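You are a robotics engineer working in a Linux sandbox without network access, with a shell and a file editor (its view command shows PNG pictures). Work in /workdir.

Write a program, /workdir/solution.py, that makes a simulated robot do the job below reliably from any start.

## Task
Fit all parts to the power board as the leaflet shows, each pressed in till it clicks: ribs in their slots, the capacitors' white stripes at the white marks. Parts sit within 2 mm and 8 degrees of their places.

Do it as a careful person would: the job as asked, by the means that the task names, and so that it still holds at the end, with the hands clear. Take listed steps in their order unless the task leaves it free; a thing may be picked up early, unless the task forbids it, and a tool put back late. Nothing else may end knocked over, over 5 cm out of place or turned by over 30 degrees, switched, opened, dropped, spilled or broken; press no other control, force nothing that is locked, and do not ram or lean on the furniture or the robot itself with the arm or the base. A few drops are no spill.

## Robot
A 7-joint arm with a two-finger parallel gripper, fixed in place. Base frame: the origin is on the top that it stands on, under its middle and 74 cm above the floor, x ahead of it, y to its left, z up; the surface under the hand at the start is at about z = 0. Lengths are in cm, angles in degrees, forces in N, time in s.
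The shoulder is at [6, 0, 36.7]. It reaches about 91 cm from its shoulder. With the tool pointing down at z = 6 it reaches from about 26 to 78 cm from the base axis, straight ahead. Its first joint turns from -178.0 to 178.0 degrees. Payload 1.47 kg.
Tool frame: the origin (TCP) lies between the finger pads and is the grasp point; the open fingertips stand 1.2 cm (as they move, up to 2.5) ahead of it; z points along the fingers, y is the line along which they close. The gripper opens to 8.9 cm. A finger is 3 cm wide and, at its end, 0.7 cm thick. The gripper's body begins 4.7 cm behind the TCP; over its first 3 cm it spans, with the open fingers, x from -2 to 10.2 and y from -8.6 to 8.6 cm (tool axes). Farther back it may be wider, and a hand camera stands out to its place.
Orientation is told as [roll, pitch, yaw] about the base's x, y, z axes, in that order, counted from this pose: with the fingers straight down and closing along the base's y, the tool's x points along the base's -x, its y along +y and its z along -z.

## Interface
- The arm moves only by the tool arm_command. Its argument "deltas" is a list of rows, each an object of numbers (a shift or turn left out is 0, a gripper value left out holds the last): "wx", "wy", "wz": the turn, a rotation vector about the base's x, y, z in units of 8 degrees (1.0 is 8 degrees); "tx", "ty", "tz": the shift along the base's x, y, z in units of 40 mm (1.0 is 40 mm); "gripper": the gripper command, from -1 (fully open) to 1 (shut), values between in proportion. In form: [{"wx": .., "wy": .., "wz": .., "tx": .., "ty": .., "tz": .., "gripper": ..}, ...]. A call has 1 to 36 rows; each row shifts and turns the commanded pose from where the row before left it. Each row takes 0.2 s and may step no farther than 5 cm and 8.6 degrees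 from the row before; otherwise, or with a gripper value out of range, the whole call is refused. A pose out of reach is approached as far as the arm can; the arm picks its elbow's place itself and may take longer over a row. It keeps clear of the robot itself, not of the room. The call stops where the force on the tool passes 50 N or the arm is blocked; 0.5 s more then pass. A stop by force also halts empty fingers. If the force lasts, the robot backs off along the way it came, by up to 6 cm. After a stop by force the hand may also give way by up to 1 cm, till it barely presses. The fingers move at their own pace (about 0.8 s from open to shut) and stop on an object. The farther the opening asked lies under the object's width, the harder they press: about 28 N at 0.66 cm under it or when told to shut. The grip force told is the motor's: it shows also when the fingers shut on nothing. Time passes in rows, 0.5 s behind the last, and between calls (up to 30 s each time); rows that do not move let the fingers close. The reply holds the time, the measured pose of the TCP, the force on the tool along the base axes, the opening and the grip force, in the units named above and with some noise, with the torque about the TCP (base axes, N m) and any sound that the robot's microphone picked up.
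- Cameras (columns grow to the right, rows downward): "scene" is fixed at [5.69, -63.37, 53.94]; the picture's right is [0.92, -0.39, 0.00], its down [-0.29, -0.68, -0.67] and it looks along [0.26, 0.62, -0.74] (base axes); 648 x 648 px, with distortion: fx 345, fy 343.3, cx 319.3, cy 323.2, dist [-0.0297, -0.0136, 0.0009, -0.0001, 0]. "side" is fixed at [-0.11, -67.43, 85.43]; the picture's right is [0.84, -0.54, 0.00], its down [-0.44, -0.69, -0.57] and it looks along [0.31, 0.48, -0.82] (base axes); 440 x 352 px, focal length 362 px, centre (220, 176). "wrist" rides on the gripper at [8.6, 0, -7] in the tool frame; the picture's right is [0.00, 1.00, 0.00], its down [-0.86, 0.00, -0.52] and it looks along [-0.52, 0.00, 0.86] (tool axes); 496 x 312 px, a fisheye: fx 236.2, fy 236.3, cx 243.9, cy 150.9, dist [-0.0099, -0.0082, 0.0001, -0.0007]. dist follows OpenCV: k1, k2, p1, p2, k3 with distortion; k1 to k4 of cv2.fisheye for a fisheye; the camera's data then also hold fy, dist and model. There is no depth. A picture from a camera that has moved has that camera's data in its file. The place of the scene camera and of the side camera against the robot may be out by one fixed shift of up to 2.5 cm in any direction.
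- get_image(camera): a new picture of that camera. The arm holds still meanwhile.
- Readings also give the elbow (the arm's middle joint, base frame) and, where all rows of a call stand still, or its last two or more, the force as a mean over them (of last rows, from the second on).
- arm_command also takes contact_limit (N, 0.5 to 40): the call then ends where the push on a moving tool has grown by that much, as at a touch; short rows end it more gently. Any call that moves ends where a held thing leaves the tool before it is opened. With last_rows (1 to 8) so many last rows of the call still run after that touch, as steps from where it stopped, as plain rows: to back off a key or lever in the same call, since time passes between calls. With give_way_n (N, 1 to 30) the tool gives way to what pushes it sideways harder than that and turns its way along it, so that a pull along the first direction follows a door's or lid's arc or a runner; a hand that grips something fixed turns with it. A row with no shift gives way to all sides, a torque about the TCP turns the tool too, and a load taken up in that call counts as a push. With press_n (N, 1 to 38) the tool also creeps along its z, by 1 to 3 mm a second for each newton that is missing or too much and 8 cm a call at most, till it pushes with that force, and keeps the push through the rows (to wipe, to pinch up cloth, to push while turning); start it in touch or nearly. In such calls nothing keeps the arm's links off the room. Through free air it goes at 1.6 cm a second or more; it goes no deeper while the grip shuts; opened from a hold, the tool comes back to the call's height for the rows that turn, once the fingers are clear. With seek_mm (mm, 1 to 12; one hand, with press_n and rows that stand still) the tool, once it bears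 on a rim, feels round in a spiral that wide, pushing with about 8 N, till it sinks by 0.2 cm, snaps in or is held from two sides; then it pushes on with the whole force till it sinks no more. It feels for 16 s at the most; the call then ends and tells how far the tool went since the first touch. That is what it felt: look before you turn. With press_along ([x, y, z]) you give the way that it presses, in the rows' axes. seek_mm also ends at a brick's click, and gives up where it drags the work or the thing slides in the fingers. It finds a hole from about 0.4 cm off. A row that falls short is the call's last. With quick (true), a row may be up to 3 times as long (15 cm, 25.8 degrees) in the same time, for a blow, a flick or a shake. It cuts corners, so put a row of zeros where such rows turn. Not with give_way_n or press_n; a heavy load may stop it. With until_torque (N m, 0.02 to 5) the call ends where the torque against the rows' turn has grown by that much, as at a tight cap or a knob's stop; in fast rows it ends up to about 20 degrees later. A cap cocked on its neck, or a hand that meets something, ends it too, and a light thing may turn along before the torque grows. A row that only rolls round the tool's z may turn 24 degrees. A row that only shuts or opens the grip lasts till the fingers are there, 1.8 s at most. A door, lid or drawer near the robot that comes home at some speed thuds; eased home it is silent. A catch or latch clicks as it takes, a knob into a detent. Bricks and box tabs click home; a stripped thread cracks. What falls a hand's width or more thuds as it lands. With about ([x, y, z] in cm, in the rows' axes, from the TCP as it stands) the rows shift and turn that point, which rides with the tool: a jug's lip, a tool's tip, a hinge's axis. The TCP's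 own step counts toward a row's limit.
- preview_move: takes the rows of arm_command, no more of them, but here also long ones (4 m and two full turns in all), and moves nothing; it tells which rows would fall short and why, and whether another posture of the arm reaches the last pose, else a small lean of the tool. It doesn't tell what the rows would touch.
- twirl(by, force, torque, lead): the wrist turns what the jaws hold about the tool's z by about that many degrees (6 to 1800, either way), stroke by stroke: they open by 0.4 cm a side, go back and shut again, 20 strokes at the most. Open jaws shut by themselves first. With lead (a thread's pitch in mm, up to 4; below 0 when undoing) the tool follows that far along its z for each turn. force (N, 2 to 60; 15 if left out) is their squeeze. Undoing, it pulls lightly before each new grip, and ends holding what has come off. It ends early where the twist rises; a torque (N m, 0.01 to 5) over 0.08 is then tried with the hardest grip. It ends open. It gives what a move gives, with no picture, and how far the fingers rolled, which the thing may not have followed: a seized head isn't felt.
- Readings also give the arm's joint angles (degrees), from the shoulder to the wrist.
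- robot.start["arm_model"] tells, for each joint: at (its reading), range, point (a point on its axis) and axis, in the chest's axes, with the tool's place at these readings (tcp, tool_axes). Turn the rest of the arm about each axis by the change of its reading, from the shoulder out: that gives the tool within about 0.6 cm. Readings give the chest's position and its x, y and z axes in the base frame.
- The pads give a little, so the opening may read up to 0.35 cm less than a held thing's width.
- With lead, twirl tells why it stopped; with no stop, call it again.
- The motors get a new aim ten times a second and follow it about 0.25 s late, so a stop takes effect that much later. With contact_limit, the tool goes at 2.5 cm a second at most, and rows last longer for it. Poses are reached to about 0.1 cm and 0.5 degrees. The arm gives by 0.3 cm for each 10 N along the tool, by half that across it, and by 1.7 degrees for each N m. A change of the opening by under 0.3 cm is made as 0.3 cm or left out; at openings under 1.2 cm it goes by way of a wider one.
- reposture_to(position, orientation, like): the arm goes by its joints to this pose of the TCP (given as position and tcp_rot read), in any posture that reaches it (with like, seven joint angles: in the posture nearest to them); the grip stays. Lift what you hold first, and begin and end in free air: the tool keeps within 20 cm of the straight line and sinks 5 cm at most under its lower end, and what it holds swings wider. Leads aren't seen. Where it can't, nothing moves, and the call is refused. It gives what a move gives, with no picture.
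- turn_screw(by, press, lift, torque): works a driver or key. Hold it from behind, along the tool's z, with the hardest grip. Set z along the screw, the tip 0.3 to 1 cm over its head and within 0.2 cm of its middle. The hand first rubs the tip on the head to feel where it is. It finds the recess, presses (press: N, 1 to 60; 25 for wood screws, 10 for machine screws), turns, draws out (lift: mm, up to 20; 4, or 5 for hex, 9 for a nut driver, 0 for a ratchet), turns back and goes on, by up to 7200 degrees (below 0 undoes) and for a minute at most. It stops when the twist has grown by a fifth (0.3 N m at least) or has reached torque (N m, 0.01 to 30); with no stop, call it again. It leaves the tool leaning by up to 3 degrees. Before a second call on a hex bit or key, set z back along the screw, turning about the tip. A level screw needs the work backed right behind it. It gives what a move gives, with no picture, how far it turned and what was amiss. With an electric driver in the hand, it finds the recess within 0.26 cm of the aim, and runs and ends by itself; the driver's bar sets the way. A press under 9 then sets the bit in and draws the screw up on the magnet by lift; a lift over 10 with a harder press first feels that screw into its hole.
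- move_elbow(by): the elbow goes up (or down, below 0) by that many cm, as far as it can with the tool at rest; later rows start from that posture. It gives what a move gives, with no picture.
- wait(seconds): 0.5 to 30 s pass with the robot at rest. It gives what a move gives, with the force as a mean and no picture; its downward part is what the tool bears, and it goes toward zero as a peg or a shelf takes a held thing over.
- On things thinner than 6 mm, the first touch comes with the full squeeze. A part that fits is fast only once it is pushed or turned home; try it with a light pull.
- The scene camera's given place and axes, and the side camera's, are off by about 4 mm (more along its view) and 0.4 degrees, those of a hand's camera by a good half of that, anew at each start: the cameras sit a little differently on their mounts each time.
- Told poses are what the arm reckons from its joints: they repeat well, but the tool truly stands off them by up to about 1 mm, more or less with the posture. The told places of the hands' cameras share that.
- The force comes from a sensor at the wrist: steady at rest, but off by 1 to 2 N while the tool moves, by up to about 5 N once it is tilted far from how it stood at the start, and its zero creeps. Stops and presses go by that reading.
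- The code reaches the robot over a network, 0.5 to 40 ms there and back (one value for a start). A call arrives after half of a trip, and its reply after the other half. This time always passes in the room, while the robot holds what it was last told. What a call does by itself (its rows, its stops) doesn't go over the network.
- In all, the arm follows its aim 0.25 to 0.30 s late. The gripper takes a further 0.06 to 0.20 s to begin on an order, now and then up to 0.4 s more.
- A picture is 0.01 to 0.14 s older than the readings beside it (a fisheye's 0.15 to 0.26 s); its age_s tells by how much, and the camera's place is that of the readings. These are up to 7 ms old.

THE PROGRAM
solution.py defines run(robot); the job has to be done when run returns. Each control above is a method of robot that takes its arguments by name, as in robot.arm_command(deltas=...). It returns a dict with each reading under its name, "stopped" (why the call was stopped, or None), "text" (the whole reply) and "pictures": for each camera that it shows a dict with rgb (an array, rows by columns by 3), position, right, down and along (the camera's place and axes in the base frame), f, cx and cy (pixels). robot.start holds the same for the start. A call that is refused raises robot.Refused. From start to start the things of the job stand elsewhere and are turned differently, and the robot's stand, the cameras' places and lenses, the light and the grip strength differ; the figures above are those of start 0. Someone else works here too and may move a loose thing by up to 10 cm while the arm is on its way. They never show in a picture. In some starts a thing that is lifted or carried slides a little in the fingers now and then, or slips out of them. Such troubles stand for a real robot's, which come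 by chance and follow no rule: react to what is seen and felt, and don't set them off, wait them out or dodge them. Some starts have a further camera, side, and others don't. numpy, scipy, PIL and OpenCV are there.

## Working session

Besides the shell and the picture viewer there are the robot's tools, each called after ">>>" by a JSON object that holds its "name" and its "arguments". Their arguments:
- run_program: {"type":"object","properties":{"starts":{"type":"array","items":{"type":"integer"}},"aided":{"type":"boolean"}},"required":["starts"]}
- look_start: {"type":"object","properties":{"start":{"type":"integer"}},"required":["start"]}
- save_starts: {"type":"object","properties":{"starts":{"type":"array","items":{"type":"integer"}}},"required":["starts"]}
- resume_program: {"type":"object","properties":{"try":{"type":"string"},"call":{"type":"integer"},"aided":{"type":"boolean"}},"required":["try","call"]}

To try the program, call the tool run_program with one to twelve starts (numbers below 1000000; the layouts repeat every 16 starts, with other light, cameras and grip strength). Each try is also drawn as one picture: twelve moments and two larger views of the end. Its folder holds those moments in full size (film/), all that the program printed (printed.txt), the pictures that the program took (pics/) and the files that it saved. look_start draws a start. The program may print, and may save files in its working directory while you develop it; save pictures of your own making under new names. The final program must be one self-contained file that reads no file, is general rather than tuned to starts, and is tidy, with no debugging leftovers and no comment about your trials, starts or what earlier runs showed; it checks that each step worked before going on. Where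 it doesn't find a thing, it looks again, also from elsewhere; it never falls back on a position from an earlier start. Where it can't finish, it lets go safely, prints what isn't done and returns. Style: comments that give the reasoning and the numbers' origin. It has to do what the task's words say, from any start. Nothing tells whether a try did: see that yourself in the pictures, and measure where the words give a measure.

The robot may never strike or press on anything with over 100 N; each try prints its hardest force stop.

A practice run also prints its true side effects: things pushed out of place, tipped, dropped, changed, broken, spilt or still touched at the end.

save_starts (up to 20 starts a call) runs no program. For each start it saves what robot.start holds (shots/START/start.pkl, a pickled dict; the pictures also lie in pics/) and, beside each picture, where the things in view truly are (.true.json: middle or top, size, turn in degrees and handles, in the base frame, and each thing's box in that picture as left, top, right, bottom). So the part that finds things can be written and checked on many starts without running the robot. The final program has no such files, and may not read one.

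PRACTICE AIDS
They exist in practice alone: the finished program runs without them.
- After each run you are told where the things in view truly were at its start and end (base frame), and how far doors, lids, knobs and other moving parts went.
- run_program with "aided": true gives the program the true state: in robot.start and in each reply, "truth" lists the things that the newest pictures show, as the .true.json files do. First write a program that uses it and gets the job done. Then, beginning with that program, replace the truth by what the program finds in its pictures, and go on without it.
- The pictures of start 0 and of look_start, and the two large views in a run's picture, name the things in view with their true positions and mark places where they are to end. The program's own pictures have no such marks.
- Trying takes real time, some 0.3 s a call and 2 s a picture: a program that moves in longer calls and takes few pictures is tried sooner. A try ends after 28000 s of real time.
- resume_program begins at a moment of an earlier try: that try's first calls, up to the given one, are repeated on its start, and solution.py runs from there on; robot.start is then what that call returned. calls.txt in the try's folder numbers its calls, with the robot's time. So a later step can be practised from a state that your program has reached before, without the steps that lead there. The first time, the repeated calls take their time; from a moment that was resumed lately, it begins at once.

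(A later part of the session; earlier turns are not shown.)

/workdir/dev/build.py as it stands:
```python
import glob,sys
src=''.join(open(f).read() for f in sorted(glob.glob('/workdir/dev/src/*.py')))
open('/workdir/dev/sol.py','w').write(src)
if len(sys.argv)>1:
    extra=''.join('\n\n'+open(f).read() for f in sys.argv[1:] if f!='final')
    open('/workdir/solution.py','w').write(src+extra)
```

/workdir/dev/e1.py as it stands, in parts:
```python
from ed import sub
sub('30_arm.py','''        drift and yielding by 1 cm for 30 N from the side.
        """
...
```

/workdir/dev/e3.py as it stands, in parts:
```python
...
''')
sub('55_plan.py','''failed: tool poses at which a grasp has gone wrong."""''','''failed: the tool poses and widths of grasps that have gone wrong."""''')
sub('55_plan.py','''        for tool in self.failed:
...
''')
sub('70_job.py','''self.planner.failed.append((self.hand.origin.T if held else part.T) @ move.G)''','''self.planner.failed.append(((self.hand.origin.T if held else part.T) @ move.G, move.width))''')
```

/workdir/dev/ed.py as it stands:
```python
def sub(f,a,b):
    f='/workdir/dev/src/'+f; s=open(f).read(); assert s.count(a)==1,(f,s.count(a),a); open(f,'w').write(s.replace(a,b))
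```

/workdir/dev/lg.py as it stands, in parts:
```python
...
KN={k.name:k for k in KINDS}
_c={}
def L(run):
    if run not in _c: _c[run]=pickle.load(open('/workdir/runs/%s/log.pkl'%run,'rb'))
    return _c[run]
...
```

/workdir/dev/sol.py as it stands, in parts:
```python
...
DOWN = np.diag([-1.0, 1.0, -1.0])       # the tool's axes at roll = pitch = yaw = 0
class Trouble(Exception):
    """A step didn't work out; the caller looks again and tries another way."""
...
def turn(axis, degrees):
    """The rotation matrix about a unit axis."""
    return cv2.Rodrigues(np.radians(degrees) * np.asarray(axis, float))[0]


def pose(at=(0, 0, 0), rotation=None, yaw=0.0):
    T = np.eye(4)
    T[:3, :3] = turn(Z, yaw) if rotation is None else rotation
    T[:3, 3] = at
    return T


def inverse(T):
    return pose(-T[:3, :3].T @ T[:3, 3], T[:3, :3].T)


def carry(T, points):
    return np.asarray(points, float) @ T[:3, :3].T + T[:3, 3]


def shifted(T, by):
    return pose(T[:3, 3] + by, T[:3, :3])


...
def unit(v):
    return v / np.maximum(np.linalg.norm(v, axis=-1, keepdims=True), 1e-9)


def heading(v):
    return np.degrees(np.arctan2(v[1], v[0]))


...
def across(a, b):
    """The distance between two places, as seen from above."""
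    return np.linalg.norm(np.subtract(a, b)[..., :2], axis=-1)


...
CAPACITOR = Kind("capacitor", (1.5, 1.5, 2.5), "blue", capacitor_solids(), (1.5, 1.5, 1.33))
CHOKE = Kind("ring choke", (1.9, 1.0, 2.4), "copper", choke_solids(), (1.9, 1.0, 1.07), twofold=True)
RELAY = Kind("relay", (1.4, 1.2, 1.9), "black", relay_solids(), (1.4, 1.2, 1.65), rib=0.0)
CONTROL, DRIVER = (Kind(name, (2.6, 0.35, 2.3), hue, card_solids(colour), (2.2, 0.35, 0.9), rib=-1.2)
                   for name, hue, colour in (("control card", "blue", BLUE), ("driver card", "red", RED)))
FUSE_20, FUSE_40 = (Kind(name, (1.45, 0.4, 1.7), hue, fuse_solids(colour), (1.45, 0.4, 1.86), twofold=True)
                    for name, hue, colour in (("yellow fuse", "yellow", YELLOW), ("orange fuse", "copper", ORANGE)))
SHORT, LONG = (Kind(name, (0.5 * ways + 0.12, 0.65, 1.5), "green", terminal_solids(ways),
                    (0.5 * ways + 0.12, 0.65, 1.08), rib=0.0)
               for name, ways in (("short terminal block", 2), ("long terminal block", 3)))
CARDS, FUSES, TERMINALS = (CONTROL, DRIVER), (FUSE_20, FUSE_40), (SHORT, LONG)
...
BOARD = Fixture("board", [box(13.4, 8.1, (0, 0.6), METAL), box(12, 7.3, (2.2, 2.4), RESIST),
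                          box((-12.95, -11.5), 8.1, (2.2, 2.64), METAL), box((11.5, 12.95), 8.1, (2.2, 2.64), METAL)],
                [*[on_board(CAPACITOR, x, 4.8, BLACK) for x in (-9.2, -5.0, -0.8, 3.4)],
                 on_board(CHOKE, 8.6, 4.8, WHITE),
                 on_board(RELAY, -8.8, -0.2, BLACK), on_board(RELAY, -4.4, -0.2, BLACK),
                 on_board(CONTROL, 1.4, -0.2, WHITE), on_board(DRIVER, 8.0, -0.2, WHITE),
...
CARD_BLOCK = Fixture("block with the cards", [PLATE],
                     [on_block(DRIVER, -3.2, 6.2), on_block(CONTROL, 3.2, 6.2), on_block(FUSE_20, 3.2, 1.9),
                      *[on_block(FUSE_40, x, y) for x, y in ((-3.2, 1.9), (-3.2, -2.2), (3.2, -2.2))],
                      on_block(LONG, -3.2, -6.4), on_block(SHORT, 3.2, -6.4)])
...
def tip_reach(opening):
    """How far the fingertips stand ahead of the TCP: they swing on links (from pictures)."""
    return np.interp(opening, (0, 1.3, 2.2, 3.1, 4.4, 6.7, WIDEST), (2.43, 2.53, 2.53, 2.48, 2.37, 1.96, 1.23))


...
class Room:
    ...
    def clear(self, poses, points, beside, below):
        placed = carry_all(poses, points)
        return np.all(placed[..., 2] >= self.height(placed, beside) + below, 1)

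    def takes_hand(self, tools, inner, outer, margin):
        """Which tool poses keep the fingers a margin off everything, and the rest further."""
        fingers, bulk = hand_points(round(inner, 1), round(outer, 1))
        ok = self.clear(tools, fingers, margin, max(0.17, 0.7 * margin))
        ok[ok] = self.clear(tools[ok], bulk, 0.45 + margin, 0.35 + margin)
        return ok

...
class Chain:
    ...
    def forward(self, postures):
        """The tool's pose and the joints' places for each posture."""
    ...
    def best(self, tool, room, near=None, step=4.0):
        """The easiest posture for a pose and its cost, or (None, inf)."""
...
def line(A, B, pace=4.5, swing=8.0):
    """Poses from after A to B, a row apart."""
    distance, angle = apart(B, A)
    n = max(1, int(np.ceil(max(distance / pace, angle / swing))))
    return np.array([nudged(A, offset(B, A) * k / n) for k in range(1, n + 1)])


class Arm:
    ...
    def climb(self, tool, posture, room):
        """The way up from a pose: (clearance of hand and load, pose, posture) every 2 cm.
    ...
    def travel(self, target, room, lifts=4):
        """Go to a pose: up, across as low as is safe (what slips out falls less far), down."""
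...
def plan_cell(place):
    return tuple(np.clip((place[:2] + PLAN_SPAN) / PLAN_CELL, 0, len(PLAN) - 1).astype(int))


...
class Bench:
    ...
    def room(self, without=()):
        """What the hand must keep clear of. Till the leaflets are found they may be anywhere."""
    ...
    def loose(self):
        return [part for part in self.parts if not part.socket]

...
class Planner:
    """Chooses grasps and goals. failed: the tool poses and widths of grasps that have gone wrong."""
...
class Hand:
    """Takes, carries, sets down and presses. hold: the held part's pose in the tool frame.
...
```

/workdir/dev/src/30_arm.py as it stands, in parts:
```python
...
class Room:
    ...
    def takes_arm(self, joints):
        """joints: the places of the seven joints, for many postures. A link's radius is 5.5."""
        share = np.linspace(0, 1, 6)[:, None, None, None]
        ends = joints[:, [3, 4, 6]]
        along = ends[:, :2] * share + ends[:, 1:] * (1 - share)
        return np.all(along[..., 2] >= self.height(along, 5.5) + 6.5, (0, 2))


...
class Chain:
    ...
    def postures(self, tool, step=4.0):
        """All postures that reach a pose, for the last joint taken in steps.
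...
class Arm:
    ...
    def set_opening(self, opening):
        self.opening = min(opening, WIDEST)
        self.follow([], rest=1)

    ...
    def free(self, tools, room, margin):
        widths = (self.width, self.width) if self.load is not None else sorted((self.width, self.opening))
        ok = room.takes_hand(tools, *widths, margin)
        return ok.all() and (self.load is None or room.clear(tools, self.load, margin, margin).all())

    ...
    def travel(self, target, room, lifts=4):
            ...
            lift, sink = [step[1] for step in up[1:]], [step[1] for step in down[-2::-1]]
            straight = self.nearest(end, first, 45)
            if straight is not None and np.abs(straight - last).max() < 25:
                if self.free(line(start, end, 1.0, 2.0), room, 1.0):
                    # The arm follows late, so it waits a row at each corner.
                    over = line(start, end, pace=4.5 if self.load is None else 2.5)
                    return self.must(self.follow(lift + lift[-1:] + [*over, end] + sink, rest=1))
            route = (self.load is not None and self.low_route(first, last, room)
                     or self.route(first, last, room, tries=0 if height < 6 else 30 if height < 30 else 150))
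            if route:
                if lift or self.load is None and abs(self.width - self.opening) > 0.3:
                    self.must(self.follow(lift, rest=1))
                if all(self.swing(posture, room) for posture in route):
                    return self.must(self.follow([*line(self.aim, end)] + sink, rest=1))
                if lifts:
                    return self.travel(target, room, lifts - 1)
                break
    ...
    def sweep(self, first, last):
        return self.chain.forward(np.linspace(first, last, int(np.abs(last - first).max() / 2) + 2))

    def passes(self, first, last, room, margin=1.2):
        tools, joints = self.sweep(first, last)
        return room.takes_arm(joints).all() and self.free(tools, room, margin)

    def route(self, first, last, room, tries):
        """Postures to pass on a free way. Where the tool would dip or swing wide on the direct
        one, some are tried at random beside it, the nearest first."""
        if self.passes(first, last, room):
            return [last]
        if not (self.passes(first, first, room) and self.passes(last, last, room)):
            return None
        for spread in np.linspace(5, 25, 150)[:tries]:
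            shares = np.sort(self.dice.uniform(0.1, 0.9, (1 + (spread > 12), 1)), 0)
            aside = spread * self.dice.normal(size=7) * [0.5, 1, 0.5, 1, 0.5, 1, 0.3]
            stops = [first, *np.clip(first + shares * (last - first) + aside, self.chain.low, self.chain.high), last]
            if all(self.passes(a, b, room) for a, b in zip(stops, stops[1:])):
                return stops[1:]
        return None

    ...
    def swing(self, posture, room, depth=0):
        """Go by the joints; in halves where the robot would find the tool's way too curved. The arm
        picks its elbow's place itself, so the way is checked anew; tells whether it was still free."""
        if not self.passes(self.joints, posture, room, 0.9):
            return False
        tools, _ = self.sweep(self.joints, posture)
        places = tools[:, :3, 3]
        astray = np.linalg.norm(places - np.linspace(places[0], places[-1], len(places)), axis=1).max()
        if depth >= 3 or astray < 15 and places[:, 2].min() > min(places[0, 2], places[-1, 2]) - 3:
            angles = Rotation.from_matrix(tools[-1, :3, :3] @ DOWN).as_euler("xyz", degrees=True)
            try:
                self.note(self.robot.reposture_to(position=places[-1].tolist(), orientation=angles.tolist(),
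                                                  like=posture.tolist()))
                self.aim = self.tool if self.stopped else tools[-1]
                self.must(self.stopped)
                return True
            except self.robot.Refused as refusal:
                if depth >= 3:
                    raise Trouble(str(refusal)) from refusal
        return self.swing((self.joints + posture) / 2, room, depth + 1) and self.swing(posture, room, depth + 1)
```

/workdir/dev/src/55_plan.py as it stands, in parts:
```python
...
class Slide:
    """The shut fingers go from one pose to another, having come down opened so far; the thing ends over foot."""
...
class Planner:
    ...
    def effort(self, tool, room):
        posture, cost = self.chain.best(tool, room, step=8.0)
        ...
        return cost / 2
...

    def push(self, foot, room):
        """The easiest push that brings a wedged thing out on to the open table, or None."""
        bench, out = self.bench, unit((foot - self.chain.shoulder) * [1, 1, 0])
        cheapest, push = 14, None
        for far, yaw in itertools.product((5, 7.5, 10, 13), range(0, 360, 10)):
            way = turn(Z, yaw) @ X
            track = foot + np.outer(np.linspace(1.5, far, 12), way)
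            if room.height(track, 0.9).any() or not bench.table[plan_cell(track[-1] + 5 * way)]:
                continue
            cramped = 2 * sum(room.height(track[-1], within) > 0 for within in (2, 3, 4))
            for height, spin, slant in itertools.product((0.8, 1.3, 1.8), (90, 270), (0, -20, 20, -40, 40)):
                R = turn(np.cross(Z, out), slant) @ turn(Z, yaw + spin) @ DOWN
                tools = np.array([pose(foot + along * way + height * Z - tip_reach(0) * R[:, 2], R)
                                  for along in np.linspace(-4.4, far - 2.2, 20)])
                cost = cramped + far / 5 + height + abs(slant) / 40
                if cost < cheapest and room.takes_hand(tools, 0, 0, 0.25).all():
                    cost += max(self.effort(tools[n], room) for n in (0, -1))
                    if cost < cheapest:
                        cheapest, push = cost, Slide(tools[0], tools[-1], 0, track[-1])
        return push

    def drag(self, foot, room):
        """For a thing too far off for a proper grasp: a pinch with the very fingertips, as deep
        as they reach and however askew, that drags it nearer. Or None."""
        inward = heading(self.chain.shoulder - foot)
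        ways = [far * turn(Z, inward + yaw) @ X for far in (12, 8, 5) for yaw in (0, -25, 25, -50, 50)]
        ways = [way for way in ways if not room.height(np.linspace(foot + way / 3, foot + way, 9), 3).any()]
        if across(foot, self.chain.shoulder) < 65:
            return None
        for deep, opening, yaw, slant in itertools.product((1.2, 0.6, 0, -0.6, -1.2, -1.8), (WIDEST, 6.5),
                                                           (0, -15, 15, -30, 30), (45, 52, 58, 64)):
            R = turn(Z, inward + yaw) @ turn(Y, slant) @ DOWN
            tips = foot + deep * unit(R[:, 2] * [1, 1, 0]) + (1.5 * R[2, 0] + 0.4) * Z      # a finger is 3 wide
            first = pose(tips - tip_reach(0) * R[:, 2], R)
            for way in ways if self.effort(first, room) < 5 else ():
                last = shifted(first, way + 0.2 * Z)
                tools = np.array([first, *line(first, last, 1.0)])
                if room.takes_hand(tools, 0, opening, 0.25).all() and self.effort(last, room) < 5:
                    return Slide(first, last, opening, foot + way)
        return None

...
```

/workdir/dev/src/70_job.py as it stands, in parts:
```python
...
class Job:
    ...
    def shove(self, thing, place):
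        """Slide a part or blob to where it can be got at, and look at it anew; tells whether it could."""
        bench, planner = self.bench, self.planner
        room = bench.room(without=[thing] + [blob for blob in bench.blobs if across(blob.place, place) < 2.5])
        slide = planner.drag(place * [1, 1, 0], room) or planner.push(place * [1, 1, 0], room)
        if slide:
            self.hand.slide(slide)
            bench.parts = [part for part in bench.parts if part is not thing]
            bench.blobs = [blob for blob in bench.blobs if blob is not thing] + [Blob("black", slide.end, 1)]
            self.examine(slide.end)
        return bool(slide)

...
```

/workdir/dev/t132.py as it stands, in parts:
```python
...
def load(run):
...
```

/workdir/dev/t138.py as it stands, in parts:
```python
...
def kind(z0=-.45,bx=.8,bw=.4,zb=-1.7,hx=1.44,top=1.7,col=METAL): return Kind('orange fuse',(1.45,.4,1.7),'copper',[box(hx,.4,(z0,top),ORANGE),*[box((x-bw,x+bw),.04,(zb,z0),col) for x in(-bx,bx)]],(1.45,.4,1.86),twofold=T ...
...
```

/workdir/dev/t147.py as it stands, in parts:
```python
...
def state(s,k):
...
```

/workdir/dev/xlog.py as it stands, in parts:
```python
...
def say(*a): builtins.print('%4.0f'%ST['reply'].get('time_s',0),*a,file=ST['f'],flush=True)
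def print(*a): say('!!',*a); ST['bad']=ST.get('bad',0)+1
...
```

View /workdir/v/m.png

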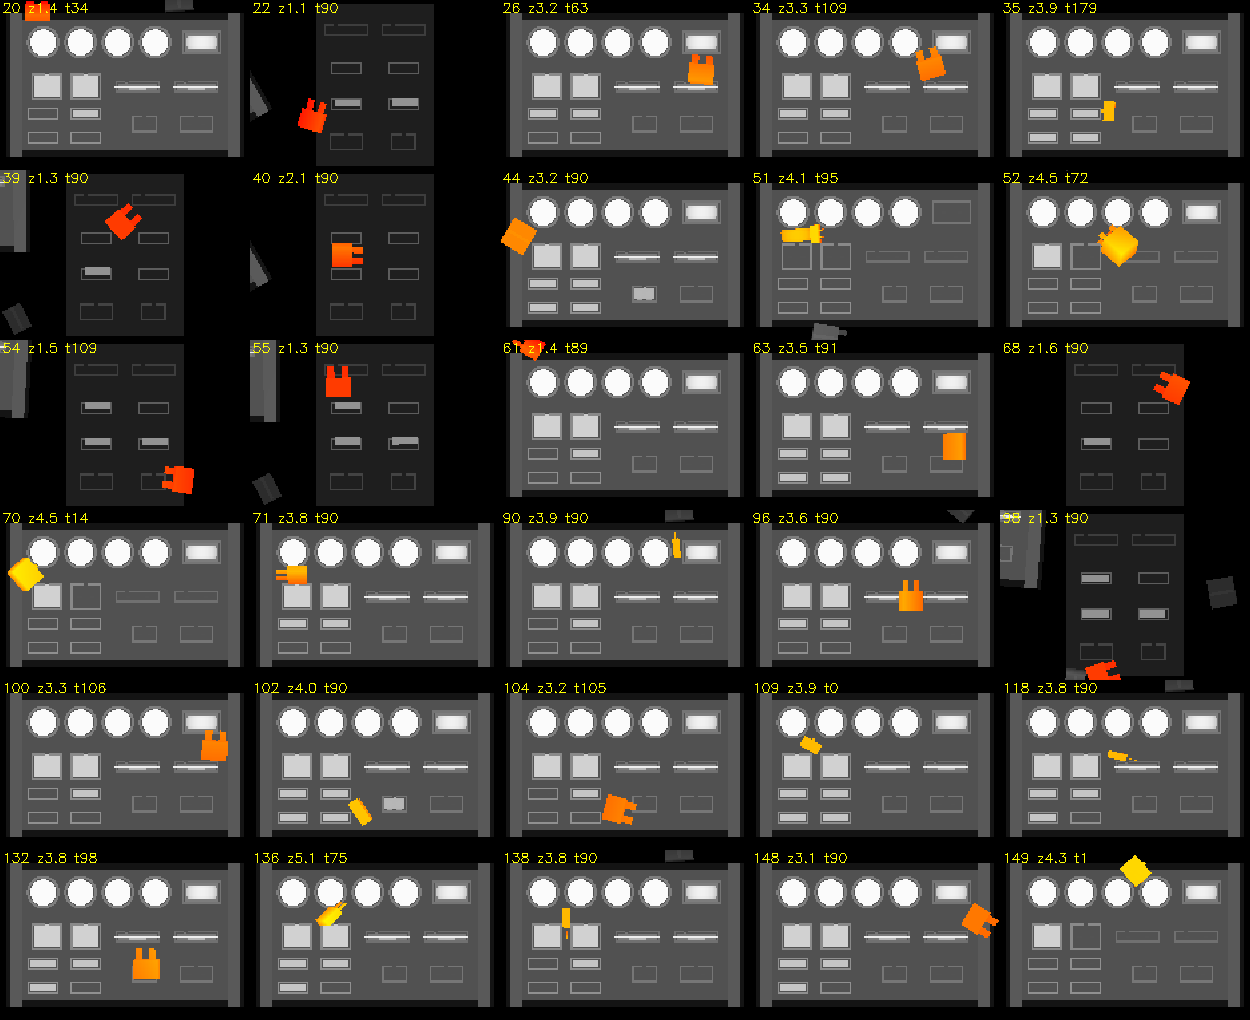

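```bash
cd /workdir/dev; cat > e7.py <<'E'
from ed import sub
s=open('src/55_plan.py').read()
a=s[s.index('    def push(self, foot, room):'):s.index('    def drag(self, foot, room):')]
sub('55_plan.py',a,'''    def push(self, place, room):
        """The easiest push that brings a wedged thing into the open, or None. A place above the table
        is the middle of a thing on the board or a block, which can pass over all that is lower."""
        bench, out = self.bench, unit((place - self.chain.shoulder) * [1, 1, 0])
        # The fingers' height over the place, their turn against the way, and how far behind and aside they start.
        stances = list(itertools.product((0.8, 1.3, 1.8), (90, 270), [4.4], [0]))
        if place[2]:
            stances = list(itertools.product((-0.6, -0.18, 0.1), (90, 270, 0, 180), (2.8, 3.6, 4.4), (0, -0.6, 0.6)))
        cheapest, push, beside_it = 14, None, bench.room() if place[2] else room
        for far, yaw in itertools.product((3, 5, 7.5, 10, 13)[not place[2]:], range(0, 360, 10)):
            way = turn(Z, yaw) @ X
            track = place + np.outer(np.linspace(1.5, far, 12), way)
            if room.height(track, 0.9).max() > place[2] or not bench.table[plan_cell(track[-1] + 5 * way)]:
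                continue
            cramped = 2 * sum(room.height(track[-1], within) > 0 for within in (2, 3, 4))
            for (height, spin, behind, aside), slant in itertools.product(stances, (0, -20, 20, -40, 40)):
                narrow = spin % 180 == 0        # edge first, the fingers are 1.4 wide instead of 3
                cost = cramped + far / 5 + height + abs(slant) / 40 + narrow + abs(aside)
                if cost >= cheapest:
                    continue
                R = turn(np.cross(Z, out), slant) @ turn(Z, yaw + spin) @ DOWN
                tool = pose(place + height * Z + aside * np.cross(Z, way) - tip_reach(0) * R[:, 2], R)
                first, last = shifted(tool, -behind * way), shifted(tool, (far - 2.2 - 0.8 * narrow) * way)
                if (beside_it.takes_hand(first[None], 0, 0, 0.25)[0]
                        and room.takes_hand(line(first, last, 0.6), 0, 0, 0.25).all()):
                    cost += max(self.effort(first, room), self.effort(last, room))
                    if cost < cheapest:
                        cheapest, push = cost, Slide(first, last, 0, track[-1] * [1, 1, 0])
        return push

''')
sub('70_job.py','''        slide = planner.drag(place * [1, 1, 0], room) or planner.push(place * [1, 1, 0], room)
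''','''        foot = place * [1, 1, 0]
        slide = planner.drag(foot, room) or planner.push(foot, room)
        if not slide and isinstance(thing, Part) and room.height(place, 1.0) > 0:
            slide = planner.push(place, room)
''')
E
python3 e7.py; python3 build.py
sed -i "s/sl=P.push.*; r='push' if sl else 'NONE'/rm=b.room(without=[p]); sl=P.push(T[:3,3]*[1,1,0],rm) or P.push(T[:3,3],rm); r='push%s,%.1f'%('OFF' if rm.height(sl.end)==0 else 'ON',across(sl.end,T[:3,3])) if sl else 'NONE'/" t148.py
N=$(grep NONE old148.txt | cut -d' ' -f1 | sort -n); (timeout 550 python3 t148.py 0 $(echo $N | cut -d' ' -f1-15) > a.txt & timeout 550 python3 t148.py 0 $(echo $N | cut -d' ' -f16-) > b.txt; wait); cat a.txt b.txt | tee new148.txt
```

```text
20 1 10 orange_f board NONE z 1.4 tilt 34 6s
22 0 10 orange_f cards pushOFF,13.0 z 1.1 tilt 90 4s
26 12 11 orange_f board NONE z 3.2 tilt 63 2s
34 9 11 orange_f board NONE z 3.3 tilt 109 2s
35 2 13 short_te board NONE z 3.9 tilt 179 6s
39 3 11 orange_f cards pushOFF,10.0 z 1.3 tilt 90 3s
40 0 12 orange_f cards pushOFF,7.5 z 2.1 tilt 90 1s
44 2 14 long_ter board pushON,3.0 z 3.2 tilt 90 4s
51 2 4 ring_cho board pushON,3.0 z 4.1 tilt 95 4s
52 8 6 relay board pushON,3.0 z 4.5 tilt 72 3s
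54 8 9 yellow_f cards NONE z 1.5 tilt 109 7s
55 3 9 yellow_f cards NONE z 1.3 tilt 90 3s
61 9 10 orange_f board NONE z 1.4 tilt 89 2s
63 2 13 short_te board pushOFF,7.5 z 3.5 tilt 91 3s
68 13 11 orange_f cards pushOFF,5.0 z 1.6 tilt 90 3s
70 13 6 relay board pushON,3.0 z 4.5 tilt 14 8s
71 11 11 orange_f board NONE z 3.8 tilt 90 4s
90 1 10 orange_f board NONE z 3.9 tilt 90 4s
96 0 11 orange_f board NONE z 3.6 tilt 90 4s
98 12 9 yellow_f cards NONE z 1.3 tilt 90 8s
100 2 10 orange_f board NONE z 3.3 tilt 106 4s
102 1 14 long_ter board NONE z 4.0 tilt 90 6s
104 9 10 orange_f board pushON,3.0 z 3.2 tilt 105 4s
109 13 13 short_te board NONE z 3.9 tilt 0 3s
118 1 12 orange_f board NONE z 3.8 tilt 90 2s
132 11 12 orange_f board pushON,3.0 z 3.8 tilt 98 3s
136 12 12 orange_f board NONE z 5.1 tilt 75 1s
138 1 10 orange_f board NONE z 3.8 tilt 90 1s
148 11 12 orange_f board pushON,3.0 z 3.1 tilt 90 9s
149 12 6 relay board NONE z 4.3 tilt 1 6s
```

```bash
cd /workdir/dev; cat > t150.py <<'E'
from t147 import *
import collections
D=pickle.load(open('drops.pkl','rb'))
for i in map(int,sys.argv[1:]):
    s,k,fx,T=D[i]; b,p=state(s,k); p.T=T; P=Planner(b); room=b.room(without=[p]); full=b.room(); place=T[:3,3]; out=unit((place-P.chain.shoulder)*[1,1,0])
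    F=b.places[BOARD if fx=='board' else CARD_BLOCK]; y0=heading(F[:3,0]); print(i,'at',carry(inverse(F),place).round(1),'radius %.0f'%across(place,P.chain.shoulder))
    for w in (0.9,0.5):
      o=[]
      for yaw in range(0,360,10):
        way=turn(Z,yaw)@X; far=max([f for f in(3,5,7.5) if room.height(place+np.outer(np.linspace(1.5,f,12),way),w).max()<=place[2]],default=0)
        if not far: continue
        c=collections.Counter()
        for h,spin,back,aside,slant in itertools.product((-.6,-.18,.1,.4),(90,0),(2.8,3.6,4.4),(0,-.6,.6,-1.2,1.2),(0,-20,20)):
            R=turn(np.cross(Z,out),slant)@turn(Z,yaw+spin)@DOWN; tool=pose(place+h*Z+aside*np.cross(Z,way)-tip_reach(0)*R[:,2],R)
            first,last=shifted(tool,-back*way),shifted(tool,(far-2.2-.8*(spin==0))*way)
            for m in (.25,.1):
                if full.takes_hand(first[None],0,0,m)[0] and room.takes_hand(line(first,last,.6),0,0,m).all(): c[m,h]+=1; break
        if c: o.append('%d:%g%s%s'%((yaw-y0)%360,far,'' if b.table[plan_cell(place+(far+5)*way)] else 'notable',dict(c)))
      print('  w',w,' '.join(o)[:420])
E
python3 t150.py 54 55 98 35 102 104 132
```

```text
54 at [ 6.  -6.1  1.5] radius 16
  w 0.9 
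  w 0.5 131:3{(0.1, 0.1): 3, (0.1, 0.4): 3}
55 at [-4.1  4.9  1.3] radius 32
  w 0.9 
  w 0.5 170:5{(0.1, 0.4): 2} 180:5{(0.25, -0.18): 2, (0.25, 0.1): 2, (0.25, 0.4): 4, (0.1, 0.4): 2} 0:7.5{(0.25, -0.18): 2, (0.25, 0.1): 2, (0.25, 0.4): 2, (0.1, 0.4): 2}
98 at [-2.4 -9.   1.3] radius 57
  w 0.9 245:7.5{(0.1, -0.18): 1, (0.1, 0.1): 1, (0.1, 0.4): 6}
  w 0.5 35:3{(0.1, 0.4): 1} 235:7.5{(0.1, 0.4): 1} 245:7.5{(0.1, -0.18): 1, (0.1, 0.1): 1, (0.1, 0.4): 6}
35 at [-1.8 -3.   3.9] radius 41
  w 0.9 
  w 0.5 
102 at [-1.7 -5.3  4. ] radius 25
  w 0.9 274:7.5{(0.1, 0.1): 1, (0.25, 0.4): 1} 44:3{(0.25, 0.4): 3} 54:3{(0.1, -0.18): 1, (0.1, 0.1): 2, (0.25, 0.1): 1, (0.1, 0.4): 1, (0.25, 0.4): 2} 64:3{(0.25, 0.1): 2, (0.1, 0.4): 3, (0.25, 0.4): 3} 74:3{(0.25, 0.1): 2, (0.25, 0.4): 5, (0.1, 0.4): 1}
  w 0.5 254:7.5{(0.25, 0.1): 1, (0.1, 0.4): 1, (0.25, 0.4): 1} 264:7.5{(0.25, 0.1): 1, (0.25, 0.4): 1} 274:7.5{(0.1, 0.1): 1, (0.25, 0.4): 1} 54:3{(0.1, -0.18): 1, (0.1, 0.1): 2, (0.25, 0.1): 1, (0.1, 0.4): 1, (0.25, 0.4): 2} 64:3{(0.25, 0.1): 2, (0.1, 0.4): 3, (0.25, 0.4): 3} 74:3{(0.25, 0.1): 2, (0.25, 0.4): 5, (0.1, 0.4): 1} 84:3{(0.1, -0.6): 5, (0.1, -0.18): 5, (0.1, 0.1): 4, (0.25, 0.1): 2, (0.25, 0.4): 4, (0.1, 0.4): 3
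104 at [-0.6 -5.1  3.2] radius 39
  w 0.9 89:3{(0.25, -0.6): 2, (0.1, -0.6): 2, (0.25, -0.18): 4, (0.25, 0.1): 8, (0.1, 0.1): 2, (0.1, 0.4): 5, (0.25, 0.4): 8} 99:3{(0.25, -0.6): 2, (0.25, -0.18): 4, (0.25, 0.1): 8, (0.1, 0.4): 1, (0.25, 0.4): 8} 109:3{(0.1, -0.6): 2, (0.25, -0.6): 1, (0.25, -0.18): 3, (0.1, -0.18): 2, (0.25, 0.1): 5, (0.1, 0.1): 4, (0.25, 0.4): 6, (0.1, 0.4): 5}
  w 0.5 89:3{(0.25, -0.6): 2, (0.1, -0.6): 2, (0.25, -0.18): 4, (0.25, 0.1): 8, (0.1, 0.1): 2, (0.1, 0.4): 5, (0.25, 0.4): 8} 99:3{(0.25, -0.6): 2, (0.25, -0.18): 4, (0.25, 0.1): 8, (0.1, 0.4): 1, (0.25, 0.4): 8} 109:3{(0.1, -0.6): 2, (0.25, -0.6): 1, (0.25, -0.18): 3, (0.1, -0.18): 2, (0.25, 0.1): 5, (0.1, 0.1): 4, (0.25, 0.4): 6, (0.1, 0.4): 5} 119:3{(0.1, -0.6): 1, (0.1, -0.18): 2, (0.25, -0.18): 1, (0.1, 0.1): 2, (0.25, 
132 at [ 2.4 -3.3  3.8] radius 45
  w 0.9 180:3{(0.1, -0.18): 4, (0.25, 0.1): 24, (0.1, 0.1): 2, (0.25, 0.4): 50, (0.1, 0.4): 2} 190:3{(0.25, 0.1): 14, (0.1, 0.1): 2, (0.25, 0.4): 32, (0.1, 0.4): 7} 200:3{(0.25, 0.1): 8, (0.1, 0.1): 1, (0.25, 0.4): 12, (0.1, 0.4): 5} 210:3{(0.25, 0.1): 1, (0.1, 0.1): 2, (0.1, 0.4): 7, (0.25, 0.4): 2} 220:5{(0.1, 0.1): 1, (0.1, 0.4): 1, (0.25, 0.4): 1} 320:7.5{(0.1, 0.1): 1, (0.25, 0.1): 1, (0.1, 0.4): 3, (0.25, 0.4): 1} 330:
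  w 0.5 180:3{(0.1, -0.18): 4, (0.25, 0.1): 24, (0.1, 0.1): 2, (0.25, 0.4): 50, (0.1, 0.4): 2} 190:3{(0.25, 0.1): 14, (0.1, 0.1): 2, (0.25, 0.4): 32, (0.1, 0.4): 7} 200:3{(0.25, 0.1): 8, (0.1, 0.1): 1, (0.25, 0.4): 12, (0.1, 0.4): 5} 210:5{(0.25, 0.1): 1, (0.1, 0.1): 2, (0.1, 0.4): 7, (0.25, 0.4): 2} 220:7.5{(0.25, 0.4): 1} 320:7.5{(0.1, 0.1): 1, (0.25, 0.1): 1, (0.1, 0.4): 3, (0.25, 0.4): 1} 330:7.5{(0.1, 0.1): 1, (0.25, 0.
```

```bash
cd /workdir/dev; cat > e8.py <<'E'
from ed import sub
sub('55_plan.py','''        stances = list(itertools.product((0.8, 1.3, 1.8), (90, 270), [4.4], [0]))
        if place[2]:
            stances = list(itertools.product((-0.6, -0.18, 0.1), (90, 270, 0, 180), (2.8, 3.6, 4.4), (0, -0.6, 0.6)))
        cheapest, push, beside_it = 14, None, bench.room() if place[2] else room
        for far, yaw in itertools.product((3, 5, 7.5, 10, 13)[not place[2]:], range(0, 360, 10)):
            way = turn(Z, yaw) @ X
            track = place + np.outer(np.linspace(1.5, far, 12), way)
            if room.height(track, 0.9).max() > place[2] or not bench.table[plan_cell(track[-1] + 5 * way)]:
                continue
''','''        stances = list(itertools.product((0.8, 1.3, 1.8), (90, 270), [4.4], [0]))
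        lengths, leeway, beside_it = (5, 7.5, 10, 13), 0.9, room
        if place[2]:        # between sockets there is less choice, and their walls guide it
            stances = list(itertools.product((-0.6, -0.18, 0.1), (90, 270, 0, 180), (2.8, 3.6, 4.4),
                                             (0, -0.6, 0.6, -1.1, 1.1)))
            lengths, leeway, beside_it = (3, *lengths), 0.5, bench.room()
        cheapest, push = 14, None
        for far, yaw in itertools.product(lengths, range(0, 360, 10)):
            way = turn(Z, yaw) @ X
            track = place + np.outer(np.linspace(1.5, far, 12), way)
            if room.height(track, leeway).max() > place[2] or not bench.table[plan_cell(track[-1] + 5 * way)]:
                continue
''')
sub('30_arm.py','''        """joints: the places of the seven joints, for many postures. A link's radius is 5.5."""
        share = np.linspace(0, 1, 6)[:, None, None, None]
        ends = joints[:, [3, 4, 6]]
        along = ends[:, :2] * share + ends[:, 1:] * (1 - share)
        return np.all(along[..., 2] >= self.height(along, 5.5) + 6.5, (0, 2))
''','''        """joints: the places of the seven joints, for many postures. A link's radius is 5.5; the
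        forearm's end is thicker, and it shifts with the elbow, whose place the robot picks."""
        share = np.linspace(0, 1, 6)[:, None, None, None]
        ends = joints[:, [3, 4, 6]]
        along = ends[:, :2] * share + ends[:, 1:] * (1 - share)
        links = np.all(along[..., 2] >= self.height(along, 5.5) + 6.5, (0, 2))
        return links & (ends[:, 1, 2] >= self.height(ends[:, 1], 7) + 9)
''')
sub('30_arm.py','''    def passes(self, first, last, room, margin=1.2):
        tools, joints = self.sweep(first, last)
        return room.takes_arm(joints).all() and self.free(tools, room, margin)
''','''    def passes(self, first, last, room, margin=1.2, berth=3.5):
        """The robot may end in a posture 20 degrees off the one asked for, which moves the middle
        of a swing of over 40 degrees by 1 cm or more: there it needs a wider berth."""
        tools, joints = self.sweep(first, last)
        middle = tools[len(tools) // 4:-len(tools) // 4] if np.abs(last - first).max() > 40 else tools[:0]
        return room.takes_arm(joints).all() and self.free(tools, room, margin) and self.free(middle, room, berth)
''')
sub('30_arm.py','self.passes(self.joints, posture, room, 0.9)','self.passes(self.joints, posture, room, 0.9, 0.9)')
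E
python3 e8.py; python3 build.py; awk 'length>120' src/*.py
N=$(grep NONE old148.txt | cut -d' ' -f1 | sort -n); (timeout 550 python3 t148.py 0 $(echo $N | cut -d' ' -f1-15) > a.txt & timeout 550 python3 t148.py 0 $(echo $N | cut -d' ' -f16-) > b.txt; wait); cat a.txt b.txt > new148.txt; awk '{printf "%s %s %s | ",$1,$6,$NF}' new148.txt; cat t110.py | head -30
```

```text
20 NONE 10s | 22 pushOFF,10.0 5s | 26 NONE 6s | 34 NONE 4s | 35 pushON,3.0 6s | 39 pushOFF,10.0 5s | 40 pushOFF,7.5 2s | 44 pushON,3.0 5s | 51 pushON,3.0 4s | 52 pushON,3.0 3s | 54 NONE 11s | 55 pushON,3.0 8s | 61 NONE 4s | 63 pushOFF,7.5 8s | 68 pushOFF,5.0 5s | 70 pushON,3.0 6s | 71 NONE 10s | 90 NONE 12s | 96 NONE 10s | 98 NONE 12s | 100 NONE 12s | 102 pushOFF,3.0 9s | 104 pushON,3.0 6s | 109 NONE 5s | 118 NONE 4s | 132 pushON,3.0 4s | 136 NONE 3s | 138 NONE 1s | 148 pushOFF,10.0 8s | 149 pushON,3.0 3s | "carry heights over logged takes"
from lg import *
import lg,sys,time,os
def cases():
    f='/workdir/dev/c110.pkl'
    if not os.path.exists(f):
        out=[]
        for s in (48,49,51,53,54,57,58,59,60,61,62,63):
            run='025_start%d'%s; Lg=L(run)
            keep=[(n,(e[0],None,e[2],e[3],e[4])) for n,e in enumerate(Lg) if 'last_look' in e[0]]
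            out+=[(run,n,e) for n,e in keep]; lg._c.clear()
        pickle.dump(out,open(f,'wb'))
    return pickle.load(open(f,'rb'))
def setup(run,n,e):
    lg._c.clear(); lg._c[run]={n:e}; b=bench(run,n); a=b.arm
    part=min(b.loose(),key=lambda p:np.linalg.norm(p.T[:3,3]-a.tool[:3,3]))
    so=next(s for s in BOARD.sockets if s.kind is part.kind and all(p.socket is not s for p in b.parts))
    return b,a,part,so
def go(b,a,part,m):
    r=a.robot; tool=shifted(part.T@m.G,2.4*Z); b.parts.remove(part); room=b.room()
    q=a.chain.best(tool,room,a.joints,step=1.)[0]
    if q is None: return None
    r.q=q; r.T=tool; r.w=m.width; a.note(r.reply()); a.aim=tool; a.opening=0; a.load=carry(inverse(m.G),part.kind.points)
    tr=[]; ac,rp=r.arm_command,r.reposture_to
    def arm_command(deltas,**k):
        for d in deltas:
            p=r.T[:3,3].copy(); ac([d]); r.t-=.5; r.w=m.width; tr.append((carry(r.T,a.load)[:,2].min(),across(p,r.T[:3,3])/.2,.2))
        r.t+=.5; return r.reply()
    def reposture_to(position,orientation,like):
        t=a.sweep(r.q,np.array(like))[0]; dt=.25+np.abs(r.q-like).max()/50
```

```bash
cd /workdir/dev; cat > t151.py <<'E'
"travel between logged poses on the fake robot"
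from lg import *
import lg,sys,time,glob,os
runs=sorted(os.path.basename(r) for r in glob.glob('/workdir/runs/028_*'))+['030_start113','030_start114']
for run in runs[int(sys.argv[1])::2]:
    lg._c.clear(); Lg=L(run); bad=[]; T=0; t0=time.time(); cnt=0; drop=[]
    for n in range(17,len(Lg)-1,2):
        st=Lg[n+1][4]
        if Lg[n][4]['held']: continue
        b=bench(run,n); a=b.arm; r=a.robot; w=Lg[n+1][2]['gripper_width']
        if st['held']:
            k=KN[st['held']]; p=min(b.loose(),key=lambda p:np.linalg.norm(p.T[:3,3]-a.tool[:3,3])); b.parts.remove(p); a.load=carry(st['hold'],k.points); a.width=r.w=w
        a.opening=w; cnt+=1
        try: a.travel(st['tool'],b.room()); T+=r.t
        except Trouble as e: bad.append('%d %s %s'%(n,Lg[n+1][0].split('/')[-1][:6],str(e)[:6]))
    print(run,cnt,'sim %.0f real %.0f'%(T,time.time()-t0),bad,flush=True)
E
cat src_bak17/*.py > sol.py; (timeout 280 python3 t151.py 0 > a.txt & timeout 280 python3 t151.py 1 > b.txt; wait); cat a.txt b.txt; python3 build.py; echo NEW; (timeout 280 python3 t151.py 0 > a.txt & timeout 280 python3 t151.py 1 > b.txt; wait); cat a.txt b.txt
```

```text
028_start102 60 sim 292 real 9 []
028_start89 46 sim 249 real 8 []
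028_start91 90 sim 463 real 13 []
028_start93 74 sim 361 real 10 []
028_start95 46 sim 242 real 6 []
028_start98 63 sim 379 real 10 ['131 look_f no fre']
030_start113 71 sim 433 real 13 []
028_start88 92 sim 503 real 20 []
028_start90 56 sim 341 real 11 []
028_start92 56 sim 280 real 8 []
028_start94 62 sim 296 real 8 []
028_start96 43 sim 218 real 6 []
028_start99 48 sim 209 real 6 []
030_start114 53 sim 288 real 8 []
NEW
028_start102 60 sim 314 real 12 []
028_start89 46 sim 282 real 11 []
028_start91 90 sim 470 real 18 []
028_start93 74 sim 390 real 14 []
028_start95 46 sim 253 real 8 []
028_start98 63 sim 395 real 14 ['131 look_f no fre', '151 look_f no fre']
030_start113 71 sim 474 real 18 []
028_start88 92 sim 526 real 24 ['109 look_f no fre']
028_start90 56 sim 347 real 14 ['105 look_f no fre']
028_start92 56 sim 301 real 12 []
028_start94 62 sim 311 real 11 []
028_start96 43 sim 248 real 9 []
028_start99 48 sim 225 real 8 []
030_start114 53 sim 308 real 11 []
```

```bash
cd /workdir/dev; cat > t152.py <<'E'
from lg import *
for run,n in (('028_start98',131),('028_start98',151),('028_start88',109),('028_start90',105)):
    Lg=L(run); b=bench(run,n); a=b.arm; room=b.room(); T=Lg[n+1][4]['tool']
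    g,_=a.chain.best(T,room,a.joints,step=1.)
    print(run,n,a.joints.round(),a.tool[:3,3].round(),'->',g.round(),T[:3,3].round(),'was',Lg[n+1][4]['joints'].round())
    for t,q in((a.tool,a.joints),(T,g)):
        w=a.climb(t,q,room); print('   climb',len(w),'top %.0f'%w[-1][0],[int(a.passes(x[2],x[2],room)) for x in w],'wrist',a.chain.forward(w[-1][2][None])[1][0,4].round())
E
python3 t152.py
```

```text
028_start98 131 [ 13.  72. -88. 152.  71.  82. -55.] [  9. -26.  11.] -> [-119.   21.   43.  147.  139.  -24.  -20.] [  7. -25.   9.] was [-120.   21.   43.  147.  139.  -24.  -20.]
   climb 12 top 31 [1, 1, 1, 1, 1, 1, 1, 1, 1, 1, 1, 1] wrist [ 16. -32.  58.]
   climb 13 top 30 [1, 1, 1, 1, 1, 1, 1, 1, 1, 1, 1, 1, 1] wrist [ 14. -32.  57.]
028_start98 151 [ 45.  79. -86. 152.  78.  89. -45.] [ 23. -19.  10.] -> [-74.  21.  38. 149. 140. -19.  81.] [ 22. -17.   7.] was [-102.   37.   70.  156.  104.  -35.  116.]
   climb 13 top 31 [1, 1, 1, 1, 1, 1, 1, 1, 1, 1, 1, 1, 1] wrist [ 31. -22.  59.]
   climb 14 top 31 [1, 1, 1, 1, 1, 1, 1, 1, 1, 1, 1, 1, 1, 1] wrist [ 32. -18.  58.]
028_start88 109 [-102.   14.   -3.  151. -140.  -24. -143.] [ 11. -23.  10.] -> [-159.   59.   78.  153.  -79.   69.   26.] [ 14. -25.   7.] was [-163.   78.   81.  152.  -87.   86.   28.]
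   climb 13 top 32 [1, 1, 1, 1, 1, 1, 1, 1, 1, 1, 1, 1, 1] wrist [ -1. -31.  57.]
   climb 14 top 30 [1, 1, 1, 1, 1, 1, 1, 1, 1, 1, 1, 1, 1, 1] wrist [ 13. -32.  59.]
028_start90 105 [-120.   59.   75.  149.  -70.   58.   75.] [ 32. -14.   8.] -> [   8.   22.  -45.  146. -139.  -23.  -93.] [ 28. -11.   8.] was [  31.   39.  -72.  152. -109.  -38. -123.]
   climb 14 top 31 [1, 1, 1, 1, 1, 1, 1, 1, 1, 1, 1, 1, 1, 1] wrist [ 30. -21.  58.]
   climb 14 top 32 [1, 1, 1, 1, 1, 1, 1, 1, 1, 1, 1, 1, 1, 1] wrist [ 31. -20.  59.]
```

```bash
cd /workdir/dev; cat > e9.py <<'E'
from ed import sub
sub('30_arm.py','30 if height < 30 else 150','30 if height < 30 else 300')
sub('30_arm.py','np.linspace(5, 25, 150)[:tries]','np.linspace(5, 45, 300)[:tries]')
E
python3 e9.py; python3 build.py; cat > t153.py <<'E'
from lg import *
for run,n in (('028_start98',131),('028_start98',151),('028_start88',109),('028_start90',105)):
    Lg=L(run); b=bench(run,n); a=b.arm; t0=time.time()
    try: a.travel(Lg[n+1][4]['tool'],b.room()); print('ok',a.robot.calls,'%.0fs'%(time.time()-t0))
    except Trouble as e: print(e,'%.0fs'%(time.time()-t0))
E
python3 t153.py
cat > xchaos.py <<'E'
# practice only: let go of parts on purpose over the blocks and the board, to exercise the recovery
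CH=np.random.default_rng(int(time.time())); DROPPED={}
_take=Hand.take
def _ctake(s,move):
    _take(s,move); kind=move.part.kind; a=s.arm
    quota={FUSE_20:1,FUSE_40:3,SHORT:1,LONG:1,RELAY:1,CONTROL:0,DRIVER:0,CHOKE:0,CAPACITOR:0}[kind]
    key=(kind,sum(p.kind is kind and bool(p.socket) for p in s.bench.parts))
    if not move.goal.final or key in DROPPED or key[1]>=quota: return
    DROPPED[key]=1
    at=(move.part.T if kind in FUSES and CH.random()<.55 else move.goal.T)
    d=turn(Z,CH.uniform(0,360))@X*CH.uniform(1.5,5); room=s.bench.room()
    T=shifted(at,d); T[2,3]=max(room.height(T[:3,3],2.5),at[2,3])+kind.half[2]+CH.uniform(1.5,4)
    try: a.travel(T@inverse(s.hold),room)
    except Trouble as t: say('chaos: no way',t); return
    say('CHAOS DROP',kind.name,T[:3,3]); a.set_opening(a.width+1.5); a.set_opening(0)
    raise Trouble('dropped on purpose')
Hand.take=_ctake
E
python3 build.py xlog.py xchaos.py; cp -r src src_bak18
(timeout 500 python3 t88.py 0 1 2 3 4 5 6 7 > a.txt & timeout 500 python3 t88.py 8 9 10 11 12 13 14 15 > b.txt; wait); cat a.txt b.txt | cut -c1-200
```

```text
ok ['rows12', 'swing', 'swing', 'swing', 'swing', 'rows14'] 0s
ok ['rows13', 'swing', 'swing', 'swing', 'swing', 'swing', 'rows15'] 0s
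ok ['rows13', 'swing', 'swing', 'swing', 'swing', 'swing', 'rows15'] 1s
ok ['rows14', 'swing', 'swing', 'swing', 'swing', 'swing', 'rows15'] 0s
0 15 cap 2F | cap 9U | cap 9U | cap 11L | rin 12U | rel 12U | rel 14L | sho 13L | lon 11L 13s
1 15 cap 9U | cap 11L | cap 12U | cap 11L | rin 11U | rel 9U | rel 13L | sho 12U | lon 12L 7s
2 15 cap 8U | cap 11L | cap 13U | cap 8U | rin 13L | rel 8U | rel 12L | sho 12U | lon 12L 9s
3 15 cap 1F | cap 10L | cap 14L | cap NONE[50. 68.] shove False | rin NONE[45. 52.] shove True | rel 1F | rel 13L | sho 11L | lon 9U 12s
4 15 cap 1F | cap 1F | cap 11L | cap 12U | rin 10U | rel 8U | rel 9U | sho 14L | lon 13L 10s
5 15 cap 1F | cap 8U | cap 11L | cap 12U | rin 19L | rel 8U | rel 8U | sho 11L | lon 12U 8s
6 15 cap 12U | cap 12L | cap 13L | cap 15L | rin 12U | rel 7U | rel 9U | sho 13L | lon 11L 8s
7 15 cap 8U | cap 10L | cap 12U | cap 12U | rin 12U | rel 8U | rel 8U | sho 11L | lon 13L 6s
8 15 cap 8U | cap 11L | cap 12U | cap 13L | rin 13L | rel 8U | rel 9U | sho 12U | lon 12L 11s
9 15 cap 1F | cap 8U | cap 12L | cap 12U | rin 12L | rel 8U | rel 8U | sho 10U | lon 12L 6s
10 15 cap 14L | cap 11L | cap 15L | cap 17L | rin NONE[59. 21.] shove True | rel 8U | rel 8U | sho 11L | lon 14L 11s
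11 15 cap 1F | cap 9U | cap 12U | cap 12L | rin 10U | rel 8U | rel 15L | sho 10U | lon 10U 12s
12 15 cap 3F | cap 10L | cap 13L | cap 14L | rin 10U | rel 8U | rel 14L | sho 7U | lon 11L 8s
13 15 cap 1F | cap 1F | cap 10L | cap 12L | rin 10U | rel 10L | rel 10L | sho 11L | lon 16L 11s
14 15 cap 12L | cap 12U | cap 12L | cap 21L | rin 15L | rel 7U | rel 8U | sho 10U | lon 9U 7s
15 15 cap 1F | cap 8U | cap 12L | cap 15L | rin 12L | rel 8U | rel 9U | sho 14L | lon 12L 10s
```

```bash
cd /workdir/dev; cat src_bak17/*.py > sol.py; (timeout 500 python3 t88.py 0 1 2 3 4 5 6 7 > c.txt & timeout 500 python3 t88.py 8 9 10 11 12 13 14 15 > d.txt; wait); python3 build.py xlog.py xchaos.py; diff <(cat a.txt b.txt | sed 's/ [0-9]*s$//') <(cat c.txt d.txt| sed 's/ [0-9]*s$//')
```

```text
(no output)
```

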